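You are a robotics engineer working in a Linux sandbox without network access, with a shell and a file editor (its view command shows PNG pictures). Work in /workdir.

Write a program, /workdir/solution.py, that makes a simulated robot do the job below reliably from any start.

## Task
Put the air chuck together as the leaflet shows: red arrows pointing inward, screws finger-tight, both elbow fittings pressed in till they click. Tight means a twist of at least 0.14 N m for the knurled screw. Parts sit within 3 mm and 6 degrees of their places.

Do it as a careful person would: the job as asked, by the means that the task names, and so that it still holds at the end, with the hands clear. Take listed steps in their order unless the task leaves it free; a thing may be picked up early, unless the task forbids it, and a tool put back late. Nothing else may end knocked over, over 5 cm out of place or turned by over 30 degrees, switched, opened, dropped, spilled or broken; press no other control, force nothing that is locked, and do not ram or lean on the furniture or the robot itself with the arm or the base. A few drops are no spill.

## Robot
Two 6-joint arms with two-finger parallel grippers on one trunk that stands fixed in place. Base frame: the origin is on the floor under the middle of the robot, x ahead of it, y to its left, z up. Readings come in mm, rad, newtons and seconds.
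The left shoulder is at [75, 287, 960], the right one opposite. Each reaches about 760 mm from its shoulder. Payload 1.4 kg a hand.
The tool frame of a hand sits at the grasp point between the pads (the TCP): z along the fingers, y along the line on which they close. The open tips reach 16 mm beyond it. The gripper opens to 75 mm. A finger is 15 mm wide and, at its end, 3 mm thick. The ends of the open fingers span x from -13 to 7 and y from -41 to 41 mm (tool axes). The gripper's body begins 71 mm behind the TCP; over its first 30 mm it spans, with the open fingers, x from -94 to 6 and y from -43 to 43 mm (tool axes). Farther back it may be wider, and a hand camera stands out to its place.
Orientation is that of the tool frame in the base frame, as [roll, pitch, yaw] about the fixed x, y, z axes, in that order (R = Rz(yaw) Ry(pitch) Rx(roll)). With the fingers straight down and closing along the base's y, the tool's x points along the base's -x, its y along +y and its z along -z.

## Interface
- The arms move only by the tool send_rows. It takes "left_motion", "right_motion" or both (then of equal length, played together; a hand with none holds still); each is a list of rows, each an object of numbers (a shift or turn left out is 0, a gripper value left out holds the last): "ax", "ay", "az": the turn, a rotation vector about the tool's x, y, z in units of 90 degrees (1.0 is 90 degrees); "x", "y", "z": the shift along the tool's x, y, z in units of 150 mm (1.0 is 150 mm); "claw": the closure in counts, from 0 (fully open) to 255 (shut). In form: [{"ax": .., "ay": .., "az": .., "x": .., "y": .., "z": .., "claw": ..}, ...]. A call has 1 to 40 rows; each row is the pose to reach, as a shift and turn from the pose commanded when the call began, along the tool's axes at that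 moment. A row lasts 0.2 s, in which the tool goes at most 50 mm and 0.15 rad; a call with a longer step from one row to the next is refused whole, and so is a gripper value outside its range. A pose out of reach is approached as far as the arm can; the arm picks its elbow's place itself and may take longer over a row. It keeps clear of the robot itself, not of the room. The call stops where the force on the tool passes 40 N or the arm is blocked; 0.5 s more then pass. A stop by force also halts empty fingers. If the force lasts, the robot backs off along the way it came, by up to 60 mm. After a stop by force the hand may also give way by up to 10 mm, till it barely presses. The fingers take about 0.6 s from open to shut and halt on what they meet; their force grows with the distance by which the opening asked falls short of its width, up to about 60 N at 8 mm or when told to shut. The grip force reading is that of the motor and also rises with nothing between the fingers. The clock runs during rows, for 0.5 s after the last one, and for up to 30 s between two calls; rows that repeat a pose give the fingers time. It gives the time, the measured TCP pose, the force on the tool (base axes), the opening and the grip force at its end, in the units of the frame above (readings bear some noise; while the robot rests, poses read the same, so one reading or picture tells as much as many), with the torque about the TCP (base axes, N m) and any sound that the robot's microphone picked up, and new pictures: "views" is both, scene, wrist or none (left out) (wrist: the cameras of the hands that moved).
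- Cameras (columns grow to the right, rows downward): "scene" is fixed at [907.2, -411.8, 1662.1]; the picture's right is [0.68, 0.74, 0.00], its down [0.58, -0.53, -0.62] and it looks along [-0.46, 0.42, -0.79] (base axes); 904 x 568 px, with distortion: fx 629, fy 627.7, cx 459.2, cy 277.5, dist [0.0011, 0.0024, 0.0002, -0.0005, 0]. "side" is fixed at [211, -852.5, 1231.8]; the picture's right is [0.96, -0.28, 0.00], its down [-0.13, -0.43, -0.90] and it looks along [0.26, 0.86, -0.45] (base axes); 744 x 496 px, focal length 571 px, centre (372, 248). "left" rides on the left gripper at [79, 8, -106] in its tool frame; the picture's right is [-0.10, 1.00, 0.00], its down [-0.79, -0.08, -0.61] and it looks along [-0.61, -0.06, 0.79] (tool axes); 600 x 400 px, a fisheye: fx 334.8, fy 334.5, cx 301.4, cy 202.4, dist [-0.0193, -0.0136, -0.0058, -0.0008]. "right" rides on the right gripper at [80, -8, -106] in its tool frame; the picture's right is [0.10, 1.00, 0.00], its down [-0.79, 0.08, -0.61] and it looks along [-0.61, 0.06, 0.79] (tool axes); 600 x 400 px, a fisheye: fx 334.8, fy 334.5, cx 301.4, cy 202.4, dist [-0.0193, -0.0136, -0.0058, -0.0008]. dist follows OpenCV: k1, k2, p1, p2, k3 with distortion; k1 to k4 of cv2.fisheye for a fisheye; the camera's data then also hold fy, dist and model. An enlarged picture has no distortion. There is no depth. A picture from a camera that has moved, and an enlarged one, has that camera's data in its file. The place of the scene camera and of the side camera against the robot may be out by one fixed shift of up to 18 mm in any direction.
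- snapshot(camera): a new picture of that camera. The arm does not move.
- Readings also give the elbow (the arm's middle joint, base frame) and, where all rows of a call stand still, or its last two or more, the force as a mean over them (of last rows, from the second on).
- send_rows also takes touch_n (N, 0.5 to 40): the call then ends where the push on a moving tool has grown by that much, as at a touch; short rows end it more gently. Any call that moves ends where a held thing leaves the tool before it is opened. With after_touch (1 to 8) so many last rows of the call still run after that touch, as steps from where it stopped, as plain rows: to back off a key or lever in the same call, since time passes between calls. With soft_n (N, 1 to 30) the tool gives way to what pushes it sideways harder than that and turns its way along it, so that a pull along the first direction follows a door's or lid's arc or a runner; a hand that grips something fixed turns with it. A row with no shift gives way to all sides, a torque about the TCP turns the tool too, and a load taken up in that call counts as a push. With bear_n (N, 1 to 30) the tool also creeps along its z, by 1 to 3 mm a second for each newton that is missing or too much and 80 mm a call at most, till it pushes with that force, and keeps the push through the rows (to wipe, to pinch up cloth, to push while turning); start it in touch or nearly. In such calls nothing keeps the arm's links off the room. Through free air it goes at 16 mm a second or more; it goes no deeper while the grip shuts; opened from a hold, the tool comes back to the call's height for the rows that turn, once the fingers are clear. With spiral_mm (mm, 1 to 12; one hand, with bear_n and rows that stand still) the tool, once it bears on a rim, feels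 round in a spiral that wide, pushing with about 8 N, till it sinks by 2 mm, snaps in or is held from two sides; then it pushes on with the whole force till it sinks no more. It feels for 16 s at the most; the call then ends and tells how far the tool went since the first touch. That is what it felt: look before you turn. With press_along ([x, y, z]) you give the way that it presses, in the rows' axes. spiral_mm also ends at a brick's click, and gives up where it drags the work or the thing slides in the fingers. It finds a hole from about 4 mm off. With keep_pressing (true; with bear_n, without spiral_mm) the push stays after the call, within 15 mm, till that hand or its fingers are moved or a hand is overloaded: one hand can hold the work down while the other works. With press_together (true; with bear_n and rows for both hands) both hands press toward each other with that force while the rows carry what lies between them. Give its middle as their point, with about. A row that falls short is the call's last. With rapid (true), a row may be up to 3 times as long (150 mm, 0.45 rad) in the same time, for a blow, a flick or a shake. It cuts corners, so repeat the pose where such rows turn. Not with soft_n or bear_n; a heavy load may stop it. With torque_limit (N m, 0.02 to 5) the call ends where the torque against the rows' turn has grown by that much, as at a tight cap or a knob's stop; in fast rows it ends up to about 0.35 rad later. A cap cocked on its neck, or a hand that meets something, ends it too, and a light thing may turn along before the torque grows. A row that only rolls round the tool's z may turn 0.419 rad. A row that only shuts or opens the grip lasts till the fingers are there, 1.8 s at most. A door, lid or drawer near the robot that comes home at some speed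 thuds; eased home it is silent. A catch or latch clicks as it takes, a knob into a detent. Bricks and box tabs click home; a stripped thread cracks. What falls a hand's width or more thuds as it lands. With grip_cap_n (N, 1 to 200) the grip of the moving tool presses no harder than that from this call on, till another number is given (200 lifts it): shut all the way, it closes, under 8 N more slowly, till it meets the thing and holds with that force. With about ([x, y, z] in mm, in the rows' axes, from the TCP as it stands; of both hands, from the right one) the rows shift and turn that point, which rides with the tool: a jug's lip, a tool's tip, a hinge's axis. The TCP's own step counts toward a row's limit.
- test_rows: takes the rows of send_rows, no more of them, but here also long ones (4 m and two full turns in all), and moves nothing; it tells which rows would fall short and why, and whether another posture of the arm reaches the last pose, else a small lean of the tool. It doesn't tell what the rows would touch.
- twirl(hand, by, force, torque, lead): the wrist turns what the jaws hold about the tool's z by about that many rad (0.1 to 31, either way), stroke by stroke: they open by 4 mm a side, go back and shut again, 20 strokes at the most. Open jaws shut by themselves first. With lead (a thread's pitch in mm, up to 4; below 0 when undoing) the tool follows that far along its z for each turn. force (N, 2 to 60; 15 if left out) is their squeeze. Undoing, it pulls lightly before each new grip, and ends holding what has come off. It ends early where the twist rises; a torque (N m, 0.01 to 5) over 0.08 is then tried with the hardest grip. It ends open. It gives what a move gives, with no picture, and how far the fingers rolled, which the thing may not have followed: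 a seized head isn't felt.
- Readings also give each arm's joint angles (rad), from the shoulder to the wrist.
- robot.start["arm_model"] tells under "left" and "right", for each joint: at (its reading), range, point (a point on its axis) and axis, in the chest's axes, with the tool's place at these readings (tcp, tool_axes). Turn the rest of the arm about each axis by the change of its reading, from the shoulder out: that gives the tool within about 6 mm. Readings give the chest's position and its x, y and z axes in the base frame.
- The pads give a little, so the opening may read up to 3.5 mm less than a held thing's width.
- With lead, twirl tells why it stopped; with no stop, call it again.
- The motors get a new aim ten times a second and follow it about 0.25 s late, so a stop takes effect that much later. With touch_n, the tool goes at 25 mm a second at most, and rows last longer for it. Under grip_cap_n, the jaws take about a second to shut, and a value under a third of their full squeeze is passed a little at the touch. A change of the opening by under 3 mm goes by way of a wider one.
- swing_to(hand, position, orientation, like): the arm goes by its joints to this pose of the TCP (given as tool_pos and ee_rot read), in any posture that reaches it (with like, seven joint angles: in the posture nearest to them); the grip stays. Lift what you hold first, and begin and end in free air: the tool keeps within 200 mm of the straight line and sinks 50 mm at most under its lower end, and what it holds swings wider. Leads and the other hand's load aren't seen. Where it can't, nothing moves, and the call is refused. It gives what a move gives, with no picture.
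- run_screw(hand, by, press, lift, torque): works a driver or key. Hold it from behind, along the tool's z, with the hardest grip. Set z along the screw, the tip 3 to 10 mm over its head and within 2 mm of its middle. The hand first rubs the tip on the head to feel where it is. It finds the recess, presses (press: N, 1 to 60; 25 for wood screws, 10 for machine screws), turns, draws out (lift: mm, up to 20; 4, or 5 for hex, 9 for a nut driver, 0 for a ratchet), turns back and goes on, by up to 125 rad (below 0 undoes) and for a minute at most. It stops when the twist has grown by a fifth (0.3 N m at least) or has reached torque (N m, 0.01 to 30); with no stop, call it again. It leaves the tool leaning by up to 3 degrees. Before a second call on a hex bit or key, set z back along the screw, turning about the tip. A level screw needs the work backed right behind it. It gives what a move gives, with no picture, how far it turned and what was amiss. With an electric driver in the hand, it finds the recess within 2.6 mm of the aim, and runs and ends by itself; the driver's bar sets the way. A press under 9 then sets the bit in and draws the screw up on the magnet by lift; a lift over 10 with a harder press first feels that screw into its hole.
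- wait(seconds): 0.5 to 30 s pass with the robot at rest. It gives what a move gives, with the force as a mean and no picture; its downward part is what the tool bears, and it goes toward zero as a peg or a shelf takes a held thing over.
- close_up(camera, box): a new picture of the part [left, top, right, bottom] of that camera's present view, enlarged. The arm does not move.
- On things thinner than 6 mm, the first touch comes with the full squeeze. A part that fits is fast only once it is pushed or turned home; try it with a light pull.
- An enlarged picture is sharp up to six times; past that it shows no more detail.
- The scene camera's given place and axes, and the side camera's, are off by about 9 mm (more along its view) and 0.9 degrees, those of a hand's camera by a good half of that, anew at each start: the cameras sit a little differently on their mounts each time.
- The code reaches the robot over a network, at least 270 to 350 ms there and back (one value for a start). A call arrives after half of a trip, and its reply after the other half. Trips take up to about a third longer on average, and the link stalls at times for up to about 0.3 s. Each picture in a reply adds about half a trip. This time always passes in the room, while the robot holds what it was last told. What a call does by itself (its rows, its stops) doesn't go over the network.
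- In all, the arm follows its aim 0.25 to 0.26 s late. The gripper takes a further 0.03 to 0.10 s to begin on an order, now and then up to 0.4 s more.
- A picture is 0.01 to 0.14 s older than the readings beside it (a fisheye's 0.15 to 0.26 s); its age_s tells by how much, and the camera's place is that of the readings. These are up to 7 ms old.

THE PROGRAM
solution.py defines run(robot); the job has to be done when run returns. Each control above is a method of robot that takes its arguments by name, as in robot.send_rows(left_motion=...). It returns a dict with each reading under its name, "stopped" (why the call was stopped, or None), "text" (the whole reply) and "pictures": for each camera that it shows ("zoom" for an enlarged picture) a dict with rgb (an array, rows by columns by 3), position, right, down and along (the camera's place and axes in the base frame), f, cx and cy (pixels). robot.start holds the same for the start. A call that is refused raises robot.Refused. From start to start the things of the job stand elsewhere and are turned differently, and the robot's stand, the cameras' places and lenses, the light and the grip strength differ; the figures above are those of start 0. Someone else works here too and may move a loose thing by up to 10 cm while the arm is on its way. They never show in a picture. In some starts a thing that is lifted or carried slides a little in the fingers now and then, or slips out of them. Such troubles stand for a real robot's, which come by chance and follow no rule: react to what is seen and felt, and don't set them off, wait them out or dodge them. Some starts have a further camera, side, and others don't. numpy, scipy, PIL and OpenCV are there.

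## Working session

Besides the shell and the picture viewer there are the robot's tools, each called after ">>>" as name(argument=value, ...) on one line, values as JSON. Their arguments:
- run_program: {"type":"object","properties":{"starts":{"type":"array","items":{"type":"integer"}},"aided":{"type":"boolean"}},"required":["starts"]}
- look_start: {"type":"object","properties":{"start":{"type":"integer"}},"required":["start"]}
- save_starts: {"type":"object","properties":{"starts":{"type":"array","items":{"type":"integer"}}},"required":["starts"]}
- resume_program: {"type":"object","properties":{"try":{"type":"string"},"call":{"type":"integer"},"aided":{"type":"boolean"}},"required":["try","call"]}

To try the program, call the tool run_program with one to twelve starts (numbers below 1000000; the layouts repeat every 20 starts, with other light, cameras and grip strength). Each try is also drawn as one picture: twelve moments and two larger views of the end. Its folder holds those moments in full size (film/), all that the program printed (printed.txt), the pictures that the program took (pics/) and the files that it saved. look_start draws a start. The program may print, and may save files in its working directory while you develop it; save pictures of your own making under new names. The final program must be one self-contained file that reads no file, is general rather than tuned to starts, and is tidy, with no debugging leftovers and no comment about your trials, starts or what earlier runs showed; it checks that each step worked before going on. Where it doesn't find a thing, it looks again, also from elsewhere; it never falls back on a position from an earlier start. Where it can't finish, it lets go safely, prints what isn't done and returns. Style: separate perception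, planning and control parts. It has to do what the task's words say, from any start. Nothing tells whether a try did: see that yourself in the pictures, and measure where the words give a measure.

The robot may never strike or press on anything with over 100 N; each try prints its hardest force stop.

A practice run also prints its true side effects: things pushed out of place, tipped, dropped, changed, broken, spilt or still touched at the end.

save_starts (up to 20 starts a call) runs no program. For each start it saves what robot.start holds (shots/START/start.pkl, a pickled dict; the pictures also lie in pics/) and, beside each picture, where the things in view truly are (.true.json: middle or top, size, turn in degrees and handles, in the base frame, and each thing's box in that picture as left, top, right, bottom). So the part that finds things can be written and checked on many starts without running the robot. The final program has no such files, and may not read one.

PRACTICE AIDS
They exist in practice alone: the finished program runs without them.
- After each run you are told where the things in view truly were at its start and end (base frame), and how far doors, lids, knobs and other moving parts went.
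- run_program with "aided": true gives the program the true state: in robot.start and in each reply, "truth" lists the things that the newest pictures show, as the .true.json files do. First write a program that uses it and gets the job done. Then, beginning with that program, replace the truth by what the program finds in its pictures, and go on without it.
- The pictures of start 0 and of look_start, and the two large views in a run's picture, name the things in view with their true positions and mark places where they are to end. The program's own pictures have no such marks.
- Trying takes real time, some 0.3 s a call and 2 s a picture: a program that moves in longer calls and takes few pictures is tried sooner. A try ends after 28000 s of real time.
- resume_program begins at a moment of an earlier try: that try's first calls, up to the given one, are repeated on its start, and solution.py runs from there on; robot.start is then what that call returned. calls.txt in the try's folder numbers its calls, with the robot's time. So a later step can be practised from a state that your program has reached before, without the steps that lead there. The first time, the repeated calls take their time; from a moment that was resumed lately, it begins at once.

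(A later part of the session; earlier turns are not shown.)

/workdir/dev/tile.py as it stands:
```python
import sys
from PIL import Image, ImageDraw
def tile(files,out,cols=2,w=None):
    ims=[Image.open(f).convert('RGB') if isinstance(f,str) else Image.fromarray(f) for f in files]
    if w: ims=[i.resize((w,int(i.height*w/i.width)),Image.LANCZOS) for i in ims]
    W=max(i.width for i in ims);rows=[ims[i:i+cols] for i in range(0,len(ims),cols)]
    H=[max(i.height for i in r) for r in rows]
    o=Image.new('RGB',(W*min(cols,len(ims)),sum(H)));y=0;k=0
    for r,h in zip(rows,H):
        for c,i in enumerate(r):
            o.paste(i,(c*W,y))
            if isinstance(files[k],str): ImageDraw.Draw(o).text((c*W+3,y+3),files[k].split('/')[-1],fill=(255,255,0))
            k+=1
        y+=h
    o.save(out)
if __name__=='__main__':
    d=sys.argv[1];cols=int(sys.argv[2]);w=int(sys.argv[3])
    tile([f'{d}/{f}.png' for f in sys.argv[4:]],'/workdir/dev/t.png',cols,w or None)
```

```bash
cd /workdir; cat src/h_screw.py src/i_job.py dev/x9.py dev/h.py; wc src/*.py
```

```text
class Screwing:
    """Runs the knurled screw in the seat T down with the fingers, stroke by stroke, till it is tight."""

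    HOLD, OPEN = Hold((0, 0, 23), 0, 20), 29
    TIGHT = 0.18

    def __init__(self, cell, T):
        self.cell, self.T = cell, T
        strokes = plan_strokes(cell.models, self.HOLD, T, cell.solids())
        say('strokes', strokes)  #DBG
        if strokes is None:
            raise Failure('there is no room to turn the screw')
        side, tilt, self.first, self.last = strokes
        self.hand, self.grip = cell.hand(side), grip_pose(self.HOLD, tilt)

    def tool(self, heading):
        return pose(self.T[:3, 3], yawed(heading)) @ self.grip

    def arc(self, heading):
        """Joint angles round the screw, from where the hand is to this heading."""
        now = heading_of(self.hand.T)
        headings = np.linspace(now, heading, int(abs(heading - now) / 5) + 2)[1:]
        return [within_limits(self.hand.joints(self.tool(h))) for h in headings]

    def height(self):
        """How far the screw stands above its seat; None if it does not show."""
        cell, shape = self.cell, SCREW.shape
        try:
            view = cell.register(self.hand, apply(self.T, (0, 0, 15)), 55, [(shape, self.T)])
        except NotSeen:
            return None
        fits = [fit_shape(view, shape, shifted(self.T, UP * z), spread([0.3, 0.3, 3], 1), 2.5, cell.solids())
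                for z in (0, 3, 6)]
        fit = max(fits, key=lambda f: f.share)
        say('  screw at %.2f' % fit.share, apply(inv(self.T), fit.T[:3, 3]))  #DBG
        if fit.share < 0.65: shot('screw', view, [(shape, fit.T), view.chuck])  #DBG
        return fit.T[2, 3] - self.T[2, 3] if fit.share > 0.5 else None

    def turn(self, start, end, pace, **options):
        """Grips the head and turns it between two headings; returns the twist read, or None if stopped."""
        hand = self.hand
        hand.poise(self.tool(start))
        hand.set_jaws(0)
        try:
            twist = hand.wring(self.arc(end), 2.0, pace, **options)
        except Stopped:
            twist = None
        say(' turn', start, '%.0f' % heading_of(hand.T), 'width', hand.width, 'twist', twist, apply(hand.T, FINGERTIP) - apply(self.T, self.HOLD.point))  #DBG
        hand.relax()
        hand.set_jaws(self.OPEN)
        return twist

    def is_tight(self):
        """Compares the twist of a short turn of the head with that of the same turn with open fingers."""
        hand, start = self.hand, (self.first + self.last) / 2 + 10
        hand.follow(self.arc(start))
        idle = hand.wring(self.arc(start - 20), 0.0, 0.2)
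        hand.follow(self.arc(start))
        twist = self.turn(start, start - 20, 0.2)
        say(' proof', idle, twist)  #DBG
        return twist is not None and twist - idle > self.TIGHT

    def run_down(self):
        cell, hand = self.cell, self.hand
        cell.park(hand.other)
        cell.travel(hand, shifted(self.tool(self.first), UP * 22), self.OPEN)
        hand.move(self.tool(self.first), pace=0.2)
        stopped = False
        for _ in range(26):
            height = self.height()
            if stopped if height is None else height < (0.7 if stopped else 0.15):
                if self.is_tight():
                    hand.rise(25)
                    return
                hand.follow(self.arc(self.first))
            stopped = self.turn(self.first, self.last, 0.7, torque_limit=0.18) is None
            hand.follow(self.arc(self.first))
        raise Failure('the screw does not get tight')


# ======================================================================================
# The job
# ======================================================================================

# The leaflet's steps: each part with its seat, in the frame of the chuck body.
SEATS = ([(SPRING, flat(*at, -49)) for at in Body.POCKETS]
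         + [(PISTON, flat(0, 0, -29))]
         + [(SLIDE, flat(0, 0, 0, yaw) @ flat(41.2, 0, Body.NOTCH)) for yaw in (90, -90)]
         + [(RING, flat(0, 0, Body.STEP)), (COVER, flat(0, 0, 0))]
         + [(SCREW, flat(*at, -7)) for at in Body.SCREW_HOLES]
         + [(BLOCK, flat(0, 0, 0, yaw) @ flat(42, 0, 5)) for yaw in (0, 90, -90, 180)]
         + [(ELBOW, flat(*at, Body.MANIFOLD)) for at in Body.PORTS])


class Job:
    def __init__(self, cell):
        self.cell, self.handler = cell, Handler(cell)

    def find(self, kind):
        """The loose part of this kind that lies nearest to the middle."""
        cell = self.cell
        for station in (None, (330, 300, 12), (380, 220, 20), (360, 380, 8)):
            if station:
                for hand in cell.hands:
                    cell.survey(hand, [kind], station)
            things = [thing for thing in cell.loose if thing.kind is kind]
            if things:
                return min(things, key=lambda thing: abs(thing.T[1, 3]))
        raise Failure(f'no loose {kind.name} is found')

    def plan(self, thing, goal):
        """The next move that takes a thing toward the pose goal."""
        cell, kind = self.cell, thing.kind
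        near = cell.solids(thing)
        start = Place(kind, thing.T, near + [level_solid(thing.ground)], 30)
        seat = Place(kind, goal, near, kind.depth + (55 if kind is SPRING else 14), seat=True)
        bench = near + [level_solid(cell.level(Body.BENCH)), (Slab(110), pose((0, 0, cell.level(TRAY))))]
        spots = [Place(kind, flat(cell.body[0, 3] - 185, 0, cell.level(Body.BENCH), yaw), bench, 30)
                 for yaw in range(0, kind.period or 1, 15)] if kind in (SPRING, SLIDE, BLOCK) else []
        grips = all_grips(cell.models, kind, range(0, 57, 4))
        for most in (0, 1, 2) if thing.handed else (1, 2):
            move = plan_route(grips, start, seat, spots if most else [], most)
            if move:
                g = move.grip; say('PLAN', kind.name, g.side, move.last, 'tilt %.0f hd %.0f %.0f' % (180 - tilt_of(g.T), heading_of(move.start.T @ g.T), heading_of(move.end.T @ g.T)), g.hold.point, g.hold.width, 'spare %.1f %.1f' % (move.start.spare, move.end.spare))  #DBG
                return move
        raise Failure(f'no grip takes the {kind.name} to its seat')

    def advance(self, kind, goal):
        """Makes one move; returns the part if it is then in its seat."""
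        cell, handler = self.cell, self.handler
        thing = self.find(kind)
        move = self.plan(thing, goal)
        hand = cell.hand(move.grip.side)
        self.origin = move.start
        handler.take(thing, move)
        if not move.last:
            handler.set_down(hand, move.end.T, move.end.spare)
            return None
        handler.insert(hand, move.end.T, move.grip.hold)
        if kind is ELBOW:
            handler.click_in(hand)
        thing = handler.let_go(hand, move.end.spare, kind.depth + (50 if kind is SPRING else 25))
        thing.T = move.end.T
        if kind is SCREW:
            Screwing(cell, thing.T).run_down()
        fit = handler.inspect(hand, thing)
        cell.fitted.append(thing)
        return thing

    def recover(self):
        cell = self.cell
        for hand in cell.hands:
            if hand.load and hand.width < min(hold.width for hold in hand.load.kind.holds) - 3:
                say('LOST', hand.load.kind.name, hand.carried[:3, 3], apply(inv(cell.body), hand.carried[:3, 3]), hand.heard)  #DBG
                lost, hand.load = hand.carried, None
                hand.rise(30, 75)
                cell.park(hand); cell.park(hand.other); checkpoint(cell, 'lost%d' % _N['calls']); hand.robot.snapshot(camera='scene')  #DBG
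                for h in cell.hands:  #DBG
                    try: cell.watch(h, BLOCK.shape, pose([*lost[:2, 3], cell.level(TRAY)])); shot('lost', cell.view(h, ring_of_points(np.array([*lost[:2, 3], cell.level(TRAY)]), 110)), []); cell.park(h)  #DBG
                    except Failure: pass  #DBG
            elif hand.load:
                hand.rise(30)
                checkpoint(cell, 'held%d' % _N['calls'])  #DBG
                self.handler.set_down(hand, self.origin.T, self.origin.spare)
            else:
                hand.rise(30)
        cell.survey(cell.left, KINDS[:4])
        cell.survey(cell.right, KINDS[4:])

    def fit(self, kind, seat):
        for _ in range(6):
            try:
                if self.advance(kind, self.cell.body @ seat):
                    return
            except Failure as failure:
                say('FAILURE', failure)  #DBG
                if 'no loose' in str(failure) or 'no grip' in str(failure): break  #DBG
                self.recover()
        raise Failure(f'the {kind.name} could not be fitted')
def exp(cell):
    if not STATE:
        cell.calibrate();cell.survey(cell.left,KINDS[:4]);cell.survey(cell.right,KINDS[4:]);checkpoint(cell,'survey')
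    J=Job(cell);bad=[]
    for i in range(18):
        say('=== SEAT',i)
        try: J.fit(*SEATS[i])
        except Failure as e:
            say('GIVEUP',i,e);bad.append(i)
            if any(h.load for h in cell.hands): break
            if i==7: break
        checkpoint(cell,'done%d'%i)
    for h in cell.hands: cell.park(h)
    print('not done',bad)


# ---- development harness (not part of the final program)
import pickle,traceback,base64,zlib,time as _time,os
np.set_printoptions(precision=2,suppress=True,linewidth=220)
_f=open('log.txt','w');_N=dict(calls=0,t=0,pic=0,t0=_time.time());VIEWS=[];TRACE=[]
def say(*a,sep=' '): print('[%d %.0f]'%(_N['calls'],_N['t']),*a,sep=sep,file=_f,flush=True)
class Counted:
    def __init__(s,r): s.r=r;s.start=r.start
    def __getattr__(s,k):
        if k.startswith('__'): raise AttributeError(k)
        def call(**kw):
            _N['calls']+=1;r=getattr(s.r,k)(**kw);_N['t']=r.get('t',_N['t'])
            odd=[l for l in r.get('text','').splitlines() if not l.startswith(('t:','left_','right_','chest ','left joints','right joints'))]
            if odd and k not in('close_up','snapshot'): say('TEXT',str(odd).replace('; the commanded pose is now the measured one',''))
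            return r
        return call
def shot(tag,view,items,others=()):
    _N['pic']+=1;im=np.ascontiguousarray(np.clip((view.rgb/255.)**.75*255,0,255).astype('u1'))
    for it,col in zip(items,[(255,0,255),(0,255,0)]+[(0,255,255),(255,255,0)]*20):
        P,D,W=visible_edges(view,*it,[i for i in items if i is not it]+list(others))
        for u in view.project(apply(it[1],P)): cv2.circle(im,(int(u[0]*16),int(u[1]*16)),13,col,-1,cv2.LINE_AA,4)
    cv2.imwrite('s%03d.jpg'%_N['pic'],im[...,::-1],[cv2.IMWRITE_JPEG_QUALITY,85]);say('   shot',_N['pic'],tag)
    pk=lambda L:[(type(s).__name__,getattr(s,'width',None),T) for s,T in L]
    VIEWS.append(dict(n=_N['pic'],tag=tag,jpg=cv2.imencode('.jpg',view.rgb,[cv2.IMWRITE_JPEG_QUALITY,95])[1].tobytes(),f=view.f,centre=view.centre,camera=view.camera,blockers=pk(view.blockers),items=pk(items),others=pk(others)))
_HK=('q','aim','leads','way','fix','width')
def _th(t): return t and (t.kind.name,{k:v for k,v in vars(t).items() if k!='kind'})
def _un(t):
    if not t: return None
    o=Thing([k for k in KINDS if k.name==t[0]][0],None);vars(o).update(t[1]);return o
def checkpoint(cell,name):
    s=dict(calls=_N['calls'],cell={k:v for k,v in vars(cell).items() if k not in('left','right','hands','loose','fitted')},loose=[_th(t) for t in cell.loose],fitted=[_th(t) for t in cell.fitted],
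        hands=[dict({k:getattr(h,k) for k in _HK},lens=h.lens,frame=h.frame,mount=h.model.nominal_mount,values=h.model.values,load=_th(h.load)) for h in cell.hands])
    pickle.dump(s,open('cp_%s.pkl'%name,'wb'));say('CHECKPOINT',name,'real %.0f cpu %.0f'%(_time.time()-_N['t0'],_time.process_time()))
def restore(robot):
    global CPNAME
    L={k:pickle.loads(zlib.decompress(base64.b64decode(v))) for k,v in STATE.items()}
    CPNAME=min(L,key=lambda k:sum(norm(d['q']-np.delete(robot.start[side+'_joint angles'],2)) for side,d in zip(('left','right'),L[k]['hands'])))
    s=L[CPNAME];cell=Cell.__new__(Cell);vars(cell).update(s['cell']);_N['calls']=s['calls'];hs=[]
    for side,d in zip(('left','right'),s['hands']):
        h=Hand.__new__(Hand);h.robot,h.side=robot,side;h.model=ArmModel(side,d['mount']);h.model.values=d['values'];h.linkage=h.model.linkage;h.lens,h.frame=d['lens'],d['frame']
        for k in _HK: setattr(h,k,d[k])
        h.load=_un(d['load']);h.heard='';hs.append(h)
    cell.left,cell.right=cell.hands=tuple(hs);hs[0].other,hs[1].other=hs[1],hs[0]
    cell.loose=[_un(t) for t in s['loose']];cell.fitted=[_un(t) for t in s['fitted']];return cell
def run(robot):
    robot=Counted(robot)
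    try: exp(restore(robot) if STATE else Cell(robot))
    except Exception: say(traceback.format_exc());print(traceback.format_exc().splitlines()[-1])
    pickle.dump(TRACE,open('trace.pkl','wb'));pickle.dump(VIEWS,open('views.pkl','wb'))
def weigh(hand):
    if not WEIGH: return
    F=[]
    for d in(14,-14):
        T=shifted(hand.T,UP*d);hand.move(T,free=False,pace=.15);r=hand.play([hand.aim]*3);F.append((r[hand.side+'_force'][2],hand.T[2,3]-T[2,3]))
    say(' WEIGH',hand.load.kind.name,np.array(F).T)
WEIGH=False
STARTS={0: [255.1, 95.4, 1013.3], 1: [272.1, 451.2, 1012.4], 2: [319.5, 103.8, 986.2], 3: [245.3, 115.1, 1021.5], 4: [307.0, 138.7, 1014.7], 5: [302.6, 139.8, 985.9], 6: [267.3, 459.1, 1025.2], 7: [311.4, 118.8, 986.5], 8: [301.7, 143.2, 1015.6], 9: [264.7, 455.9, 982.5], 10: [301.5, 150.0, 1006.3], 11: [309.8, 124.8, 986.4], 12: [310.0, 123.6, 985.8], 13: [317.4, 108.7, 986.0], 14: [303.5, 140.8, 985.2], 15: [266.7, 459.3, 1028.3], 16: [300.3, 132.7, 986.1], 17: [258.8, 81.7, 1024.4], 18: [304.9, 134.3, 985.9], 19: [314.4, 117.3, 985.9]}
def which(robot): return min(STARTS,key=lambda k:norm(np.array(STARTS[k])-robot.start['left_tool_pos']))
   88   253  1870 src/a_base.py
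  174  1047  8109 src/b_arm.py
  228  1421 10362 src/c_track.py
  406  2223 16288 src/d_shapes.py
  146  1005  7214 src/e_kinds.py
  203  1258  9382 src/e_plan.py
  247  1466 11897 src/f_hand.py
  193  1252 10669 src/g_cell.py
  231  1379 11869 src/h_handle.py
   80   400  3554 src/h_screw.py
  101   535  5108 src/i_job.py
 2097 12239 96322 total
```

```bash
cd /workdir; cat src/e_kinds.py src/e_plan.py
```

```text
# ======================================================================================
# The kinds of part: how each is recognised, held and seated
# ======================================================================================

TRAY, RAILS = Body.BENCH + 18, Body.BENCH + 14


class Hold:
    """Where the fingertips go on an upright part, their heading, and its width between them.

    short is how far above its seat the part must be let go, because the fingers are in the way.
    """

    def __init__(self, point, heading, width, short=0.0):
        self.point, self.heading, self.width, self.short = np.array(point, float), heading, width, short


class Kind:
    """A kind of part.

    colour shows at the marks. period is the turn (degrees) after which it is the same, 0 if it is round; decoy is a
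    turn after which it looks nearly the same. level is the height at which it is laid out. depth is how far it sinks
    into its seat, and of that it takes force or turning for the last proud mm. weight and squeeze are in N.
    """

    def __init__(self, name, shape, colour, marks, holds, level, depth, weight, period=0, decoy=0, proud=0, squeeze=200):
        self.name, self.shape, self.colour, self.marks = name, shape, colour, np.array(marks, float)
        self.holds, self.level, self.depth, self.weight = holds, level, depth, weight
        self.period, self.decoy, self.proud, self.squeeze = period, decoy, proud, squeeze

    @property
    def big(self):
        return self.shape.radius > 40

    def likenesses(self):
        """Turns about its axis that leave the part as it is."""
        return [flat(0, 0, 0, yaw) for yaw in np.arange(0, 360, self.period or 10)]


SPRING = Kind('spring', Spring(), is_green, [(0, 0, 10)], [Hold((0, 0, 13), 0, 16)], TRAY, 4.8, 0.1, squeeze=25)
PISTON = Kind('piston', Piston(), is_yellow, [(30, 0, 6), (-30, 0, 6)], [Hold((0, 0, 10.5), 0, 46)], Body.BENCH, 29, 3.4)
SLIDE = Kind('slide', Slide(), is_red, [(-9, 0, 12.5)],
             [Hold((x, 0, 6), h, 16) for x in (-4, -12) for h in (0, 180)] + [Hold((0, 0, 6), h, 52) for h in (90, -90)],
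             TRAY, 12, 0.5, period=360, decoy=180)
RING = Kind('ring', Ring(), is_red, [(74, 0, 6), (-74, 0, 6), (0, 74, 6), (0, -74, 6)],
            [Hold((0, y, 1.5), 0, 4.8, short=5.5) for y in (74.1, -74.1)], RAILS, 6, 0.2, squeeze=40)
COVER = Kind('cover', Cover(), is_dark, [(25, 25, 10), (-25, -25, 10)],
             [Hold(yawed(h) @ [0, y, 4.5], h, 55) for h in range(-90, 90, 10) for y in (47.5, -47.5)],
             RAILS, 8, 4.3, period=180, decoy=90)
SCREW = Kind('screw', Screw(), is_dark, [(0, 0, 28)], [Hold((0, 0, 22), 0, 20)], TRAY - 12, 17, 0.3, proud=7)
BLOCK = Kind('block', Block(), is_grey, [(0, 0, 22)], [Hold((0, 0, 11), 0, 12), Hold((0, 0, 11), 90, 24)],
             TRAY, 5, 0.4, period=180)
ELBOW = Kind('elbow', Elbow(), is_white, [(0, 0, 22)], [Hold((0, 0, 9), 0, 14)], TRAY, 11, 0.1, period=360, proud=5)
KINDS = [SPRING, SLIDE, RING, PISTON, COVER, SCREW, ELBOW, BLOCK]


class Thing:
    """One part and where it was last seen."""

    def __init__(self, kind, T, share=0.0):
        self.kind, self.T, self.share = kind, T, share
        self.doubt = np.eye(3) * 9.0
        self.handed = False

    @property
    def ground(self):
        """The height of the surface that it rests on, or that it sticks in."""
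        return self.T[2, 3] + {SCREW: 12, RING: -3}.get(self.kind, 0)

    @property
    def middle(self):
        return apply(self.T, self.kind.shape.middle)

    @property
    def solid(self):
        return self.kind.shape, self.T

    def update(self, fit, eye):
        """Takes in a new sighting, which says little about the distance from its camera."""
        shape = self.kind.shape
        seen = apply(fit.T, shape.middle)
        error, ray = seen - self.middle, unit(seen - eye)
        doubt = 0.1 * np.eye(3) + np.outer(ray, ray) * (0.3 + shape.rough * norm(seen - eye) / shape.radius) ** 2
        before = self.doubt + np.eye(3) * (0.4 if norm(np.cross(error, ray)) < 5 else 100)
        gain = before @ np.linalg.inv(before + doubt)
        self.T, self.doubt, self.share = shifted(fit.T, gain @ error - error), before - gain @ before, fit.share


# ======================================================================================
# Perception: finding loose parts
# ======================================================================================


def scan(view, kind, rest, area, others=(), keep=6, alone=True):
    """Likely poses of a kind within area (x0, x1, y0, y1); rest is how it would lie at x = y = 0.

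    With alone, only patches of its colour that are not much larger than itself are tried.
    """
    shape, step, tile = kind.shape, 4.0 if kind.big else 1.5, 120 if kind.big else 48
    scale = view.scale(np.array([(area[0] + area[1]) / 2, (area[2] + area[3]) / 2, rest[2, 3]]))
    gate = kind.colour(cv2.blur(view.rgb, (3, 3)).astype(np.float32)).astype(np.uint8)
    if alone and not kind.big:
        _, labels, stats, _ = cv2.connectedComponentsWithStats(gate)
        gate[(stats[:, 2:4].max(1) > 70 * scale)[labels]] = 0
    gate = cv2.dilate(gate, np.ones((2 * int(scale * step) + 3,) * 2))
    side = np.arange(-tile / 2, tile / 2, step)
    shifts, scored = level_grid(side, side), []
    period = kind.period if tilt_of(rest) < 10 else 360
    turn = 20 if kind.big else 12
    for centre in level_grid(*(np.arange(a + tile / 2, b + tile / 2, tile) for a, b in (area[:2], area[2:]))):
        for yaw in np.arange(0, period or 1, turn):
            T = flat(*centre, yaw) @ rest
            uv = view.project(apply(T, kind.marks) + shifts[:, None])
            at = np.clip(uv, 0, view.size - 1).astype(int)
            marked = shifts[(view.contains(uv) & (gate[at[..., 1], at[..., 0]] > 0)).mean(1) >= 0.5]
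            if len(marked):
                score = score_places(view, shape, T, marked, step, others)
                scored += [(score[i], shifted(T, marked[i])) for i in np.argsort(-score)[:40:4] if score[i] > 0.06]
    return distinct(scored, shape.radius, keep, turn=181)


def refine(view, kind, T, others=(), span=3.0, turn=10, height=2.0):
    """The best fit of a resting thing near the pose T."""
    turns = kind.period or tilt_of(T) > 10
    yaws = np.arange(-turn, turn + 1, 5) if turns else [0]
    starts = search_shape(view, kind.shape, T, span, yaws, 2.0 if kind.big else 1.0, others)
    if kind.decoy and turn:
        starts += [turned(S, S[:3, 2] * kind.decoy * DEG, S[:3, 3]) for S in starts]
    fits = [fit_shape(view, kind.shape, S, prior_about(S, pose(S[:3, 3]), [6, 6, height], [0.7, 0.7, 8 if turns else 0.01]),
                      4 if kind.big else 2, others) for S in starts]
    return max(fits, key=lambda fit: fit.share)


def level_solid(z):
    """A table top at height z, as a solid."""
    return Slab(), pose((0, 0, z))


def prior_about(T, frame, shift, turn):
    """Information on the pose T, from standard deviations along and about the axes of another frame."""
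    X = inv(frame) @ T
    R = X[:3, :3]
    carry = np.block([[R, np.cross(X[:3, 3], R.T).T], [np.zeros((3, 3)), R]])
    return carry.T @ spread(shift, turn) @ carry


# ======================================================================================
# Planning: grips, clearances, view points and paths
# ======================================================================================

FINGERTIP = np.array([3.0, 0.0, 16.0])


def clearance(points, solids, enough=30.0):
    """The least distance of points from (shape, pose) solids, up to enough."""
    least = enough
    for shape, T in solids:
        P = apply(inv(T), points)
        P = P[np.linalg.norm(P - shape.middle, axis=1) < shape.radius + least]
        if len(P):
            least = min(least, float(shape.distance(*P.T).min()))
    return least


def arm_balls(model, q, width):
    """Centres and radii of balls that cover an arm from its elbow to its fingertips."""
    T, P, _ = model.linkage.frames(q + model.values[:6])
    w = width / 2
    hand = [(0, w, 5), (0, -w, 5), (-15, w, -25), (-15, -w, -25), (-40, 30, -65), (-40, -30, -65), (-44, 0, -100),
            (-44, 0, -145), (85, 0, -112), (35, 0, -118)]
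    centres = np.vstack([apply(T, hand), P[4], np.linspace(P[3], P[2], 5)])
    return centres, np.array([14, 14, 28, 28, 48, 48, 62, 50, 32, 25, 50, 50, 45, 45, 45, 50])


def balls_gap(a, b):
    return float(np.min(np.linalg.norm(a[0][:, None] - b[0], axis=2) - a[1][:, None] - b[1]))


def grip_pose(hold, tilt):
    """The tool's pose in the part's frame."""
    R = tool_turn(hold.heading, tilt)
    return pose(hold.point - R @ FINGERTIP, R)


class Grip:
    """One arm's way to hold a kind of part; T is the tool's pose in the part's frame."""

    def __init__(self, side, model, hold, tilt, hull):
        self.side, self.model, self.hold, self.hull = side, model, hold, hull
        self.T = grip_pose(hold, tilt)
        self.cost = 0.7 + 0.4 * np.sin(tilt * DEG) ** 2


def all_grips(models, kind, tilts):
    hulls = {(side, hold.width): Gripper(hold.width + 3.2).hull(model.mount)
             for side, model in models.items() for hold in kind.holds}
    return [Grip(side, model, hold, tilt, hulls[side, hold.width])
            for side, model in models.items() for hold in kind.holds for tilt in tilts]


class Stance:
    """A grip at a pose of its part: how awkward it is, and how far each finger may open there."""

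    def __init__(self, cost=np.inf, T=None, gap=0.0):
        self.cost, self.T, self.spare = cost, T, np.clip(0.6 + gap, 1.6, 5.5)


class Place:
    """Where a part lies or is to go, what stands round it, and how high the hand has to rise from there."""

    def __init__(self, kind, T, solids, rise, seat=False):
        self.poses = [T @ turn for turn in kind.likenesses()]
        self.solids, self.rise, self.seat = solids, rise, seat

    def stance(self, grip):
        """The best of the part's like poses for a grip."""
        short = grip.hold.short if self.seat else 0
        reachable = []
        for T in self.poses:
            tool = shifted(T @ grip.T, UP * short)
            if abs(tool[2, 1]) < 0.2 and tool[2, 2] < -0.15:
                room = grip.model.room(tool)
                room = min(room, grip.model.room(shifted(tool, UP * self.rise))) if room > 0.03 else room
                if room > 0.03:
                    across = T[1, 3] * grip.model.linkage.sign < -110
                    reachable.append((0.7 - 0.7 * np.tanh(room / 0.3) + 0.1 * abs(tool[0, 1]) + across, T, tool))
        best = Stance()
        for strain, T, tool in sorted(reachable, key=lambda r: r[0]):
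            if strain < best.cost - 0.02:
                gap = min(clearance(apply(shifted(tool, UP * z), grip.hull), self.solids, 7) for z in (0, 10, 22))
                cost = strain + 2 - 2 * np.tanh(gap / 3)
                if gap > 0.3 and cost < best.cost:
                    best = Stance(cost, T, gap)
        return best


class Move:
    """A grip with its stances at both ends; last tells whether it ends in the seat."""

    def __init__(self, grip, start, end, last):
        self.grip, self.start, self.end, self.last = grip, start, end, last


def plan_route(grips, start, goal, spots, most):
    """The first Move of the easiest way from the place start to goal, with up to most stops at spots; or None."""
    stances = [[place.stance(grip) for grip in grips] for place in (start, goal)]
    own = np.array([grip.cost for grip in grips])

    def costs(row):
        return np.array([stance.cost for stance in row])

    first, last = costs(stances[0]) + own, costs(stances[1])
    k = np.argmin(first + last)
    best, least = Move(grips[k], stances[0][k], stances[1][k], True), first[k] + last[k]
    if least > 2.1 and spots:
        useful = np.isfinite(np.minimum(first, last)) | (most > 1)
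        between = [[spot.stance(grip) if use else Stance() for grip, use in zip(grips, useful)] for spot in spots]
        table, onward = np.array([costs(row) for row in between]), last
        for _ in range(most):
            via = table + np.min(table + own + onward, axis=1, keepdims=True)
            spot, k = np.unravel_index(np.argmin(via + first), via.shape)
            if via[spot, k] + first[k] < least:
                best, least = Move(grips[k], stances[0][k], between[spot][k], False), via[spot, k] + first[k]
            onward = via.min(0)
    say('route cost %.2f' % least)  #DBG
    return best if np.isfinite(least) else None


def plan_strokes(models, hold, T, solids):
    """The arm, tilt and the two headings between which a held screw at the pose T is turned farthest."""
    best = (0, None)
    for side, model in models.items():
        hull = Gripper(hold.width + 9).hull(model.mount)
        for tilt in range(16, 53, 4):
            run = []
            for heading in range(130, -131, -5):
                tool = pose(T[:3, 3], yawed(heading)) @ grip_pose(hold, tilt)
                easy = min(model.room(tool), model.room(shifted(tool, UP * 20))) > 0.1
                run = run + [heading] if easy and clearance(apply(tool, hull), solids, 3) > 1.5 else []
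                if len(run) - tilt / 20 > best[0]:
                    best = (len(run) - tilt / 20, (side, tilt, run[0], run[-1]))
    return best[1]


def look_pose(model, target, distance, heading, elevation, above=15):
    """The tool pose whose camera sees the target that many degrees above the picture's middle."""
    R = tool_turn(heading, 52.3 + above - elevation)
    way = yawed(heading) @ [np.cos(elevation * DEG), 0, -np.sin(elevation * DEG)]
    return pose(target - distance * way - R @ model.mount[:3, 3], R)


def share_shown(eye, shape, T, solids):
    """How much of a part's near side can be seen from the eye."""
    P = shape.edges(apply(inv(T), eye))[0]
    P = apply(T, P[::1 + len(P) // 80])
    own = unhidden(eye, P, [(shape, T)])
    return unhidden(eye, P[own], solids).sum() / max(own.sum(), 1)


def plan_look(model, shape, T, solids, other_arm, other_eye=None, shunned=()):
    """The tool pose from which most of a part shows, if given then across another camera's line of sight."""
    target, best = apply(T, shape.middle), (0, None)
    hull = Gripper(75).hull(model.mount)[::3]
    for distance in (210, 260, 320):
        for heading in range(-105, 106, 15):
            for elevation in (23, 33, 43, 53, 63, 73):
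                tool = look_pose(model, target, distance, heading, elevation)
                eye = (tool @ model.mount)[:3, 3]
                merit = (260 / distance) ** 0.4 * (1 + elevation / 150)
                if other_eye is not None:
                    merit *= norm(np.cross(unit(eye - target), unit(other_eye - target)))
                if merit < best[0] or model.room(tool) < 0.08 or any(norm(eye - e) < 70 for e in shunned):
                    continue
                balls = arm_balls(model, model.joints(tool), 75)
                if balls_gap(balls, other_arm) > 20 and clearance(apply(tool, hull), solids) > 25:
                    merit *= share_shown(eye, shape, T, [*solids, (Gripper(75), tool)])
                    best = max(best, (merit, tool), key=lambda b: b[0])
    return best[1]


def within_limits(q):
    return np.clip(q, JOINT_LOW + 0.01, JOINT_HIGH - 0.01)


def plan_path(model, q0, q1, points, solids):
    """Joint angles from q0 to q1: up, across and down, no higher than it takes to keep points clear."""
    def gap(q):
        return clearance(apply(model.tool(q), points), solids)

    def at_height(q, z):
        T = model.tool(q)
        return within_limits(model.joints(shifted(T, UP * (z - T[2, 3]))))

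    A, B = model.tool(q0), model.tool(q1)
    n = int(max(norm(A[:3, 3] - B[:3, 3]) / 20, np.abs(q1 - q0).max() / 0.1)) + 2
    ends = [min(gap(q) - 1, 15) for q in (q0, q1)]
    wanted = np.minimum(np.minimum(ends[0] + 2 * np.arange(n), ends[1] + 2 * np.arange(n)[::-1]), 15)
    for lift in (0, 15, 30, 50, 75, 100, 130):
        heights = np.maximum(np.linspace(A[2, 3], B[2, 3], n), min(A[2, 3], B[2, 3]) + lift)
        if lift > abs(A[2, 3] - B[2, 3]):
            heights[:] = heights.max()
        across = [at_height(q, z) for q, z in zip(np.linspace(q0, q1, n), heights)]
        if all(gap(q) >= least for q, least in zip(across, wanted)):
            break
    up = [at_height(q0, z) for z in np.arange(A[2, 3], heights[0] - 1, 8)]
    down = [at_height(q1, z) for z in np.arange(B[2, 3], heights[-1] - 1, 8)][::-1]
    return np.array([q0, *up[1:], *across, *down[:-1], q1])
```

```bash
cd /workdir; cat src/d_shapes.py; cat dev/L dev/T dev/S.py
```

```text
# ======================================================================================
# Perception: the parts as the leaflet draws them
# ======================================================================================


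def shades(rgb):
    return np.sqrt(rgb + 4) * 16


def greenness(rgb):
    r, g, b = np.moveaxis(rgb, -1, 0)
    return np.clip((g - np.maximum(r, b)) / (g + 12) * 500, 0, 90)[..., None]


def filled_greenness(rgb):
    """Greenness with the gaps between a spring's coils closed."""
    disc = cv2.getStructuringElement(cv2.MORPH_ELLIPSE, (21, 21))
    return cv2.morphologyEx(cv2.blur(greenness(rgb), (3, 3)), cv2.MORPH_CLOSE, disc)[..., None]


def redness(rgb):
    r, g, b = np.moveaxis(rgb, -1, 0)
    return np.clip(((r - 1.6 * g) / (r + 12) + np.minimum(b - 0.8 * g, 0) / (r + 12) * 2) * 300, 0, 90)[..., None]


def is_green(rgb):
    return greenness(rgb)[..., 0] > 30


def is_red(rgb):
    return redness(rgb)[..., 0] > 20


def is_yellow(rgb):
    return (rgb[..., 1] > 1.35 * rgb[..., 2] + 4) & (rgb[..., 0] > 0.9 * rgb[..., 1])


def is_dark(rgb):
    return rgb.max(-1) < 0.75 * np.median(rgb.max(-1))


def is_grey(rgb):
    return rgb.min(-1) > 0.75 * rgb.max(-1) - 3


def is_white(rgb):
    return is_grey(rgb) & (rgb.min(-1) > 0.95 * np.median(rgb.max(-1)))


class Shape:
    """Edges that show in a picture, true to within rough mm, and the solid that hides what lies behind it."""

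    cue = staticmethod(shades)
    rough = 0.12

    def __init__(self, middle, radius):
        self.middle, self.radius = np.array(middle, float), radius
        self.curves = []

    def add(self, P, D, weight=1.0, thick=0.0):
        """Points and directions of an edge; with thick, of the core of a round rod, whose two flanks show."""
        self.curves.append((P, np.broadcast_to(D, P.shape), np.full(len(P), weight), thick))

    def circle(self, r, z, at=(0, 0), n=16, keep=None, T=np.eye(4), **options):
        a = (np.arange(n) + 0.5) * 2 * np.pi / n
        P = np.c_[at[0] + r * np.cos(a), at[1] + r * np.sin(a), np.full(n, z)]
        kept = slice(None) if keep is None else keep(P[:, 0], P[:, 1])
        self.add(apply(T, P[kept]), np.c_[-np.sin(a), np.cos(a), np.zeros(n)][kept] @ T[:3, :3].T, **options)

    def line(self, a, b, n=6, weight=1.0, thick=0.0):
        a, b = np.array(a, float), np.array(b, float)
        self.add(np.linspace(a, b, n + 2)[1:-1], unit(b - a), weight, thick)

    def outline(self, corners, gap=2.0, weight=1.0):
        corners = np.array(corners, float)
        for a, b in zip(corners, np.roll(corners, -1, axis=0)):
            self.line(a, b, max(int(norm(b - a) / gap + 0.37), 1), weight)

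    def column(self, r, low, high, at=(0, 0), n=4):
        self.line((*at, low), (*at, high), n, thick=r)

    def distance(self, x, y, z):
        """About how far points lie outside of the solid."""
        return np.full(np.shape(x), 99.0)

    def edges(self, eye):
        edges = []
        for P, D, W, thick in self.curves:
            if not thick:
                edges.append((P, D, W))
                continue
            way = eye - P
            way -= D * np.sum(way * D, 1, keepdims=True)
            far = np.maximum(np.linalg.norm(way, axis=1, keepdims=True), thick)
            toward, aside = way * (thick / far) ** 2, np.cross(D, way) * thick / far * np.sqrt(1 - (thick / far) ** 2)
            edges += [(P + toward + aside, D, W), (P + toward - aside, D, W)]
        return [np.concatenate(e) for e in zip(*edges)]


def brick(side, z, low, high, chamfer=0.0):
    """Distance from an upright prism; side is the distance from its wall."""
    end = np.maximum(z - high, low - z)
    return np.maximum(np.maximum(side, end), (side + end + chamfer) * 0.707)


def well(side, z, top, chamfer, bottom=-999.0):
    """Depth inside an upright hole with a chamfered mouth."""
    return np.minimum(np.maximum(-side, (z - top + chamfer - side) * 0.707), z - bottom)


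def oblong(x, y, half_x, half_y):
    a, b = np.abs(x) - half_x, np.abs(y) - half_y
    return np.maximum(np.maximum(a, b), (a + b) * 0.707)


def rectangle(x0, x1, y0, y1, z):
    return np.array([[x0, y0, z], [x1, y0, z], [x1, y1, z], [x0, y1, z]], float)


def facing(P, D, inward, eye):
    """Edge directions turned so that the solid lies on the side to which their picture normal points."""
    return D * np.sign(np.sum(np.cross(D, eye - P) * inward, 1))[:, None]


class Body(Shape):
    """The fixed chuck body. Origin: the middle of its top face; x points away from the manifold."""

    SCREW_HOLES = [(x, y) for x in (42.43, -42.43) for y in (42.43, -42.43)]
    POCKETS = [28 * np.array([np.cos(a * DEG), np.sin(a * DEG)]) for a in (0, 120, 240)]
    PORTS = [(-106.0, 25.0), (-106.0, -25.0)]
    FLOOR, NOTCH, STEP, MANIFOLD, PLATE, BENCH = -44.2, -12.0, -6.0, -30.0, -52.0, -64.0

    def __init__(self):
        super().__init__((-20, 0, -25), 165)
        for r, z in ((49.9, -1), (50.9, 0)):
            self.circle(r, z, n=90, keep=lambda x, y: np.abs(x) > 10)
        for r, z in ((69.5, 0), (70.5, -1), (75.4, -6.1), (76, -6.7)):
            self.circle(r, z, n=110)
        self.column(76, self.PLATE, -7, n=10)
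        for at in self.SCREW_HOLES:
            self.circle(5.8, 0, at)
            self.circle(5, -0.8, at)
        for at in self.POCKETS:
            self.circle(9.25, self.FLOOR, at, 20)
            self.circle(8.25, self.FLOOR - 1, at, 20)
        for at in self.PORTS:
            self.circle(5, self.MANIFOLD, at)
            self.circle(4.25, self.MANIFOLD - 0.75, at)
        for a in (1, -1):
            self.column(3, 0, 6.8, (64 * a, 0))
            self.circle(1.8, 8, (64 * a, 0), 8)
            for z in (0, self.NOTCH):
                self.line((-8.25, 68 * a, z), (8.25, 68 * a, z))
            for x in (8.25, -8.25):
                for z in (0, self.NOTCH):
                    self.line((x, 52 * a, z), (x, 68 * a, z))
                for y in (49.2, 68):
                    self.line((x, y * a, -1), (x, y * a, self.NOTCH), 4)
            self.line((-126, 45 * a, -30.1), (-80, 45 * a, -30.1), 14)
            self.line((-126, 103.6 * a, -51.7), (90, 103.6 * a, -51.7), 30, 0.3)
        for x in (-130, -76.4):
            self.line((x, -41, -30.1), (x, 41, -30.1), 20)
        for x in (-134.6, 98.3):
            self.line((x, -95, -51.7), (x, 95, -51.7), 30, 0.3)

    def distance(self, x, y, z):
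        r, ax, ay = np.hypot(x, y), np.abs(x), np.abs(y)
        d = np.minimum(brick(r - 70.5, z, -70, 0, 1), brick(r - 76, z, -70, -6.1, 0.6))
        d = np.maximum(d, well(r - 49.9, z, 0, 1, self.FLOOR))
        d = np.maximum(d, well(np.maximum(ax - 8.25, ay - 68), z, 0, 0, self.NOTCH))
        d = np.maximum(d, well(np.hypot(ax - 42.43, ay - 42.43) - 5, z, 0, 0.8, -12))
        pocket = np.minimum(np.hypot(x - 28, y), np.hypot(x + 14, ay - 24.25)) - 8.25
        d = np.maximum(d, np.minimum(well(pocket, z, self.FLOOR, 1, -49), self.FLOOR + 1 - z))
        manifold = np.maximum(brick(oblong(x + 103.2, y, 26, 44.2), z, -70, self.MANIFOLD),
                              well(np.hypot(x + 106, ay - 25) - 4.25, z, self.MANIFOLD, 0.75, -45))
        plate = np.maximum(brick(oblong(x + 18, y, 116, 103), z, -70, self.PLATE), 60 - r)
        return np.minimum.reduce([d, manifold, plate, brick(np.hypot(ax - 64, y) - 3, z, -5, 8, 1.2)])


class Spring(Shape):
    """Origin: the middle of its foot. Only its outline is used, in the green cue."""

    cue = staticmethod(filled_greenness)
    rough = 0.5

    def __init__(self):
        super().__init__((0, 0, 10), 13)
        self.column(7.55, 2, 18, n=14)
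        for z in (1.8, 18.2):
            self.circle(6.45, z, n=32, thick=1.2)

    def edges(self, eye):
        P, D, W = super().edges(eye)
        outline = (D[:, 2] > 0.5) | ((np.hypot(P[:, 0], P[:, 1]) > 6.45) & (np.abs(P[:, 2] - 10) > 8.2))
        return P[outline], facing(P, D, self.middle - P, eye)[outline], W[outline]

    def distance(self, x, y, z):
        return brick(np.hypot(x, y) - 7.6, z, 0.6, 19.4, 1)


class Piston(Shape):
    """Origin: the middle of its underside."""

    def __init__(self):
        super().__init__((0, 0, 8), 51)
        for r, z, n in ((49.5, 1.4, 90), (49.5, 5.2, 90), (48.7, 6, 90), (23, 6, 44), (23, 16.2, 44), (22.2, 17, 44),
                        (14.7, 17, 28), (13.9, 16.2, 28)):
            self.circle(r, z, n=n)
        self.column(23, 6, 16)

    def distance(self, x, y, z):
        r = np.hypot(x, y)
        return np.maximum(np.minimum(brick(r - 49.5, z, 0.5, 6, 0.8), brick(r - 23, z, 0.5, 17, 0.8)),
                          well(r - 13.9, z, 17, 0.8))


class Slide(Shape):
    """Origin: the middle of its underside; the arrow points along -x."""

    def __init__(self):
        super().__init__((0, 0, 6), 28)
        self.outline(rectangle(-26, 26, -8, 8, 12))
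        self.outline(rectangle(-21, 26, -8, 8, 0))
        self.outline([(-21.7, 0, 12.5), (-2.1, 4.9, 12.5), (-2.1, -4.9, 12.5)], 1.2)
        self.line((-26, -8, 4.2), (-26, 8, 4.2), 7)
        for y in (8, -8):
            self.line((26, y, 0), (26, y, 12), 5)
            self.line((-26, y, 4.2), (-26, y, 12), 4)
            self.line((-21, y, 0), (-26, y, 4.2), 3)

    def distance(self, x, y, z):
        return np.maximum(brick(oblong(x, y, 26, 8), z, 0, 12), (-21 - x) * 0.643 - z * 0.766)


class Ring(Shape):
    """Origin: the middle of its underside."""

    cue = staticmethod(redness)

    def __init__(self):
        super().__init__((0, 0, 3), 77)
        for r in (76.5, 71.7):
            for z in (0, 6):
                self.circle(r, z, n=120)

    def edges(self, eye):
        P, D, W = super().edges(eye)
        way, out = eye - P, P[:, :2] * np.sign(np.hypot(P[:, 0], P[:, 1]) - 74)[:, None]
        outline = np.sum(way[:, :2] * out, 1) * way[:, 2] * (P[:, 2] - 3) < 0
        return P[outline], facing(P, D, np.c_[-out / 74, 1 - P[:, 2] / 3], eye)[outline], W[outline]

    def distance(self, x, y, z):
        return brick(np.abs(np.hypot(x, y) - 74.1) - 2.4, z, 0, 6)


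class Cover(Shape):
    """Origin: the middle of its underside; the dowel holes lie on x."""

    def __init__(self):
        super().__init__((0, 0, 5), 76)
        for r, z, n in ((75, 0.8, 110), (75, 9, 110), (74, 10, 110), (22.8, 10, 40), (22, 9.2, 40), (22, 0.6, 40)):
            self.circle(r, z, n=n)
        for wider, z in ((0.8, 10), (0, 9.2)):
            for at in Body.SCREW_HOLES:
                self.circle(5.5 + wider, z, at)
            for x in (64, -64):
                self.circle(3.25 + wider, z, (x, 0), 12)
        for yaw in (0, 90, 180, 270):
            for e, z in ((0.8, 10), (0, 9.2), (0, 5)):
                self.outline(apply(flat(0, 0, 0, yaw), rectangle(29.75 - e, 54.25 + e, -6.25 - e, 6.25 + e, z)), 2.5)

    def distance(self, x, y, z):
        r, ax, ay = np.hypot(x, y), np.abs(x), np.abs(y)
        holes = np.minimum.reduce([r - 22, np.hypot(ax - 42.43, ay - 42.43) - 5.5, np.hypot(ax - 64, y) - 3.25])
        pockets = np.maximum(np.abs(np.maximum(ax, ay) - 42) - 12.25, np.minimum(ax, ay) - 6.25)
        return np.maximum.reduce([brick(r - 75, z, 0, 10, 1), well(holes, z, 10, 0.8), well(pockets, z, 10, 0.8, 5)])


class Screw(Shape):
    """Origin: the middle of its tip."""

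    SHANK, TOP = 17.0, 30.0

    def __init__(self):
        super().__init__((0, 0, 20), 21)
        self.circle(9.7, self.TOP, n=40)
        self.circle(9.7, self.SHANK + 0.3, n=40)
        self.column(9.75, self.SHANK + 1, self.TOP - 1, n=10)
        self.column(4.8, 1, self.SHANK, n=12)
        self.circle(4.3, 0.3, n=16, weight=0.3)

    def distance(self, x, y, z):
        r = np.hypot(x, y)
        return np.minimum(brick(r - 9.7, z, self.SHANK + 0.3, self.TOP), brick(r - 4.7, z, 0.3, 20, 0.6))


class Block(Shape):
    """Origin: the middle of its underside; the ridge runs along x."""

    def __init__(self):
        super().__init__((0, 0, 11.5), 18)
        self.outline(rectangle(-11.9, 11.9, -6, 6, 0.2), 1.5)
        self.outline(rectangle(-11.9, 11.9, -3.1, 3.1, 22.9), 1.5)
        for y in (1, -1):
            self.line((-11.9, 6 * y, 18.8), (11.9, 6 * y, 18.8), 14)
            for x in (11.9, -11.9):
                self.line((x, 6 * y, 1), (x, 6 * y, 18.8), 10)
                self.line((x, 6 * y, 18.8), (x, 3.1 * y, 22.9), 3)

    def distance(self, x, y, z):
        return np.maximum(brick(oblong(x, y, 11.9, 6), z, 0.2, 22.9), (np.abs(y) - 6) * 0.816 + (z - 18.8) * 0.577)


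class Elbow(Shape):
    """Origin: the middle of the shoulder over its stem; the blue collar points along -x."""

    STEM = 11.0

    def __init__(self):
        super().__init__((-3, 0, 10), 23)
        for r, z in ((7, 0.3), (7, 22), (5, 24)):
            self.circle(r, z, n=24)
        self.column(7, 1, 22, n=14)
        self.column(4, 1 - self.STEM, 0, n=8)
        self.line((-7, 0, 16), (-16, 0, 16), 7, thick=6)
        for r, out in ((5.9, 15.7), (5.2, 16.2), (5.1, 18.5), (3.3, 18.5)):
            self.circle(r, out, n=18, T=pose((0, 0, 16), rot([0, -np.pi / 2, 0])))

    def distance(self, x, y, z):
        r, around = np.hypot(x, y), np.hypot(y, z - 16)
        return np.minimum.reduce([brick(r - 7, z - 24, -40, 0, 2).clip(0.3 - z), brick(r - 4, z, -self.STEM, 5),
                                  brick(around - 6, -x, 0, 15.9), brick(around - 5.1, -x, 0, 18.5)])


class Group(Shape):
    """Several shapes, each with its pose, as one."""

    def __init__(self, members):
        super().__init__(members[0][0].middle, members[0][0].radius)
        self.members = members

    def edges(self, eye):
        parts = [(T, *shape.edges(apply(inv(T), eye))) for shape, T in self.members]
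        return [np.concatenate(e) for e in zip(*[(apply(T, P), D @ T[:3, :3].T, W) for T, P, D, W in parts])]

    def distance(self, x, y, z):
        P = np.stack([x, y, z], -1)
        return np.min([shape.distance(*np.moveaxis(apply(inv(T), P), -1, 0)) for shape, T in self.members], axis=0)


class Gripper(Shape):
    """A gripper at some opening, in its tool frame: a solid a little too big, and points on its hull."""

    def __init__(self, width):
        super().__init__((-20, 0, -50), 135)
        self.width = width

    @staticmethod
    def back_edge(z):
        return np.interp(-z, [-16, 22, 36, 44], [-5, -41, -65, -94])

    @staticmethod
    def thickness(z):
        return np.interp(-z, [-16, 10, 57], [3.0, 8.5, 27])

    def distance(self, x, y, z):
        out = np.abs(y) - self.width / 2
        finger = np.maximum.reduce([z - 16, -110 - z, x - 7, (self.back_edge(z) - x) * 0.7, -out, out - self.thickness(z)])
        return np.minimum(finger, brick(oblong(x + 44, y, 50, 50), z, -170, -68)) - 1.5

    def hull(self, mount):
        P = []
        for z in np.r_[np.arange(16, -30, -2.5), np.arange(-30, -72, -7)]:
            for x in np.linspace(7, self.back_edge(z), 6):
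                for out in (self.width / 2, self.width / 2 + self.thickness(z)):
                    P += [(x, out, z), (x, -out, z)]
        body = np.mgrid[-94:7:20, -46:47:23, -131:-70:30].reshape(3, -1).T
        camera = apply(mount, np.mgrid[-20:21:10, -18:19:18, -26:5:15].reshape(3, -1).T)
        stalk = np.linspace([10, 0, -120], mount[:3, 3] - 12 * mount[:3, 2], 8)
        return np.vstack([P, body, camera, stalk])


class Fingertips(Shape):
    """The outline of both fingers as their own camera sees it, in the tool frame."""

    LINES = [((7, 2.9, 15), (7, 6.1, -3), 14), ((7, 6.9, -10), (7, 19.6, -40), 16), ((7, 0, 16), (7, 2.4, 16), 4)]
    BACK = [((5, 0, 16), (-3, 0, 16.45), 8), ((-10.2, 0.28, 12), (-22.5, 0.48, -2), 12),
            ((-24.5, 0.66, -5), (-40.7, 1.87, -22), 12)]

    def __init__(self, width):
        super().__init__((0, 0, 0), 0)
        for a, b, n in self.LINES + (self.BACK if width > 30 else []):
            for side in (1, -1):
                self.line(*((np.array([a, b]) + [0, width / 2, 0]) * [1, side, 1]), n)


class Slab(Shape):
    """Everything below z = 0, but for a lane of this half width along x."""

    def __init__(self, lane=-999.0):
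        super().__init__((0, 0, 0), 3000)
        self.lane = lane

    def distance(self, x, y, z):
        return np.maximum(z, self.lane - np.abs(y))
#!/bin/bash
# L run [from-pattern] [extra exclude]
sed -n "/${2:-CHECKPOINT survey}/,\$p" /workdir/runs/$1/log.txt | grep -Ev "follow|nudge|shot|route cost|watch from|^ |^Trace|^<run|^\$${3:+|$3}" | sed -E 's/ +/ /g; s/\[ /[/g; s/^\[([0-9]+) [0-9]+\]/\1/' | cut -c1-${W:-170}
#!/usr/bin/env python
# T cols width run:n,n ...
import sys;sys.path.insert(0,'/workdir/dev')
from tile import tile
F=[]
for a in sys.argv[3:]:
    r,ns=a.split(':');F+=['/workdir/runs/%s/s%03d.jpg'%(r,int(n)) for n in ns.split(',')]
tile(F,'/workdir/dev/t.png',int(sys.argv[1]),int(sys.argv[2]))
"""loads all src parts into this namespace, plus drawing helpers"""
import sys,glob,pickle,time,json,os
sys.path.insert(0,'/workdir/dev')
for _f in sorted(glob.glob('/workdir/src/*.py')): exec(compile(open(_f).read(),_f,'exec'))
from tile import tile
np.set_printoptions(precision=2,suppress=True,linewidth=200)
def say(*a,**k): print(*a,end=" ")
def shot(*a): pass
TRACE=[]
def bright(rgb,g=.7): return np.clip((rgb/255.)**g*255,0,255).astype('u1')
def draw(view,items,s=1,others=(),size=10,cols=[(0,255,0),(255,0,255),(0,255,255),(255,255,0)]):
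    im=cv2.resize(bright(view.rgb),None,fx=s,fy=s,interpolation=cv2.INTER_CUBIC)
    for it,col in zip(items,cols*9):
        shape,T=it
        P,D,W=visible_edges(view,shape,T,[i for i in items if i is not it]+list(others))
        for u in view.project(apply(T,P)):
            u=(u+.5)*s-.5;cv2.circle(im,(int(u[0]*16),int(u[1]*16)),size,col,-1,cv2.LINE_AA,4)
    return im
def load(run,tag=None):
    L=pickle.load(open(f'/workdir/runs/{run}/log.pkl','rb'))
    L=[e for e in L if tag is None or e['tag'].startswith(tag)]
    for e in L:
        if 'pic' in e: e['pic']['rgb']=cv2.imdecode(np.frombuffer(e['pic']['rgb'],np.uint8),-1)
    return L
def _mk(L):
    out=[]
    for n,w,T in L:
        if n=='Group': s=BODY
        elif n=='Gripper': s=Gripper(w)
        else: s=globals()[n]()
        out.append((s,T))
    return out
def views(run,tag=None,ns=None):
    out=[]
    for e in pickle.load(open(f'/workdir/runs/{run}/views.pkl','rb')):
        if (tag and e['tag']!=tag) or (ns and e['n'] not in ns): continue
        v=View(dict(rgb=cv2.imdecode(np.frombuffer(e['jpg'],np.uint8),-1),f=e['f'],cx=e['centre'][0]+.5,cy=e['centre'][1]+.5),e['camera'],_mk(e['blockers']))
        v.items,v.others,v.n=_mk(e['items']),_mk(e['others']),e['n'];out.append(v)
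    return out
```

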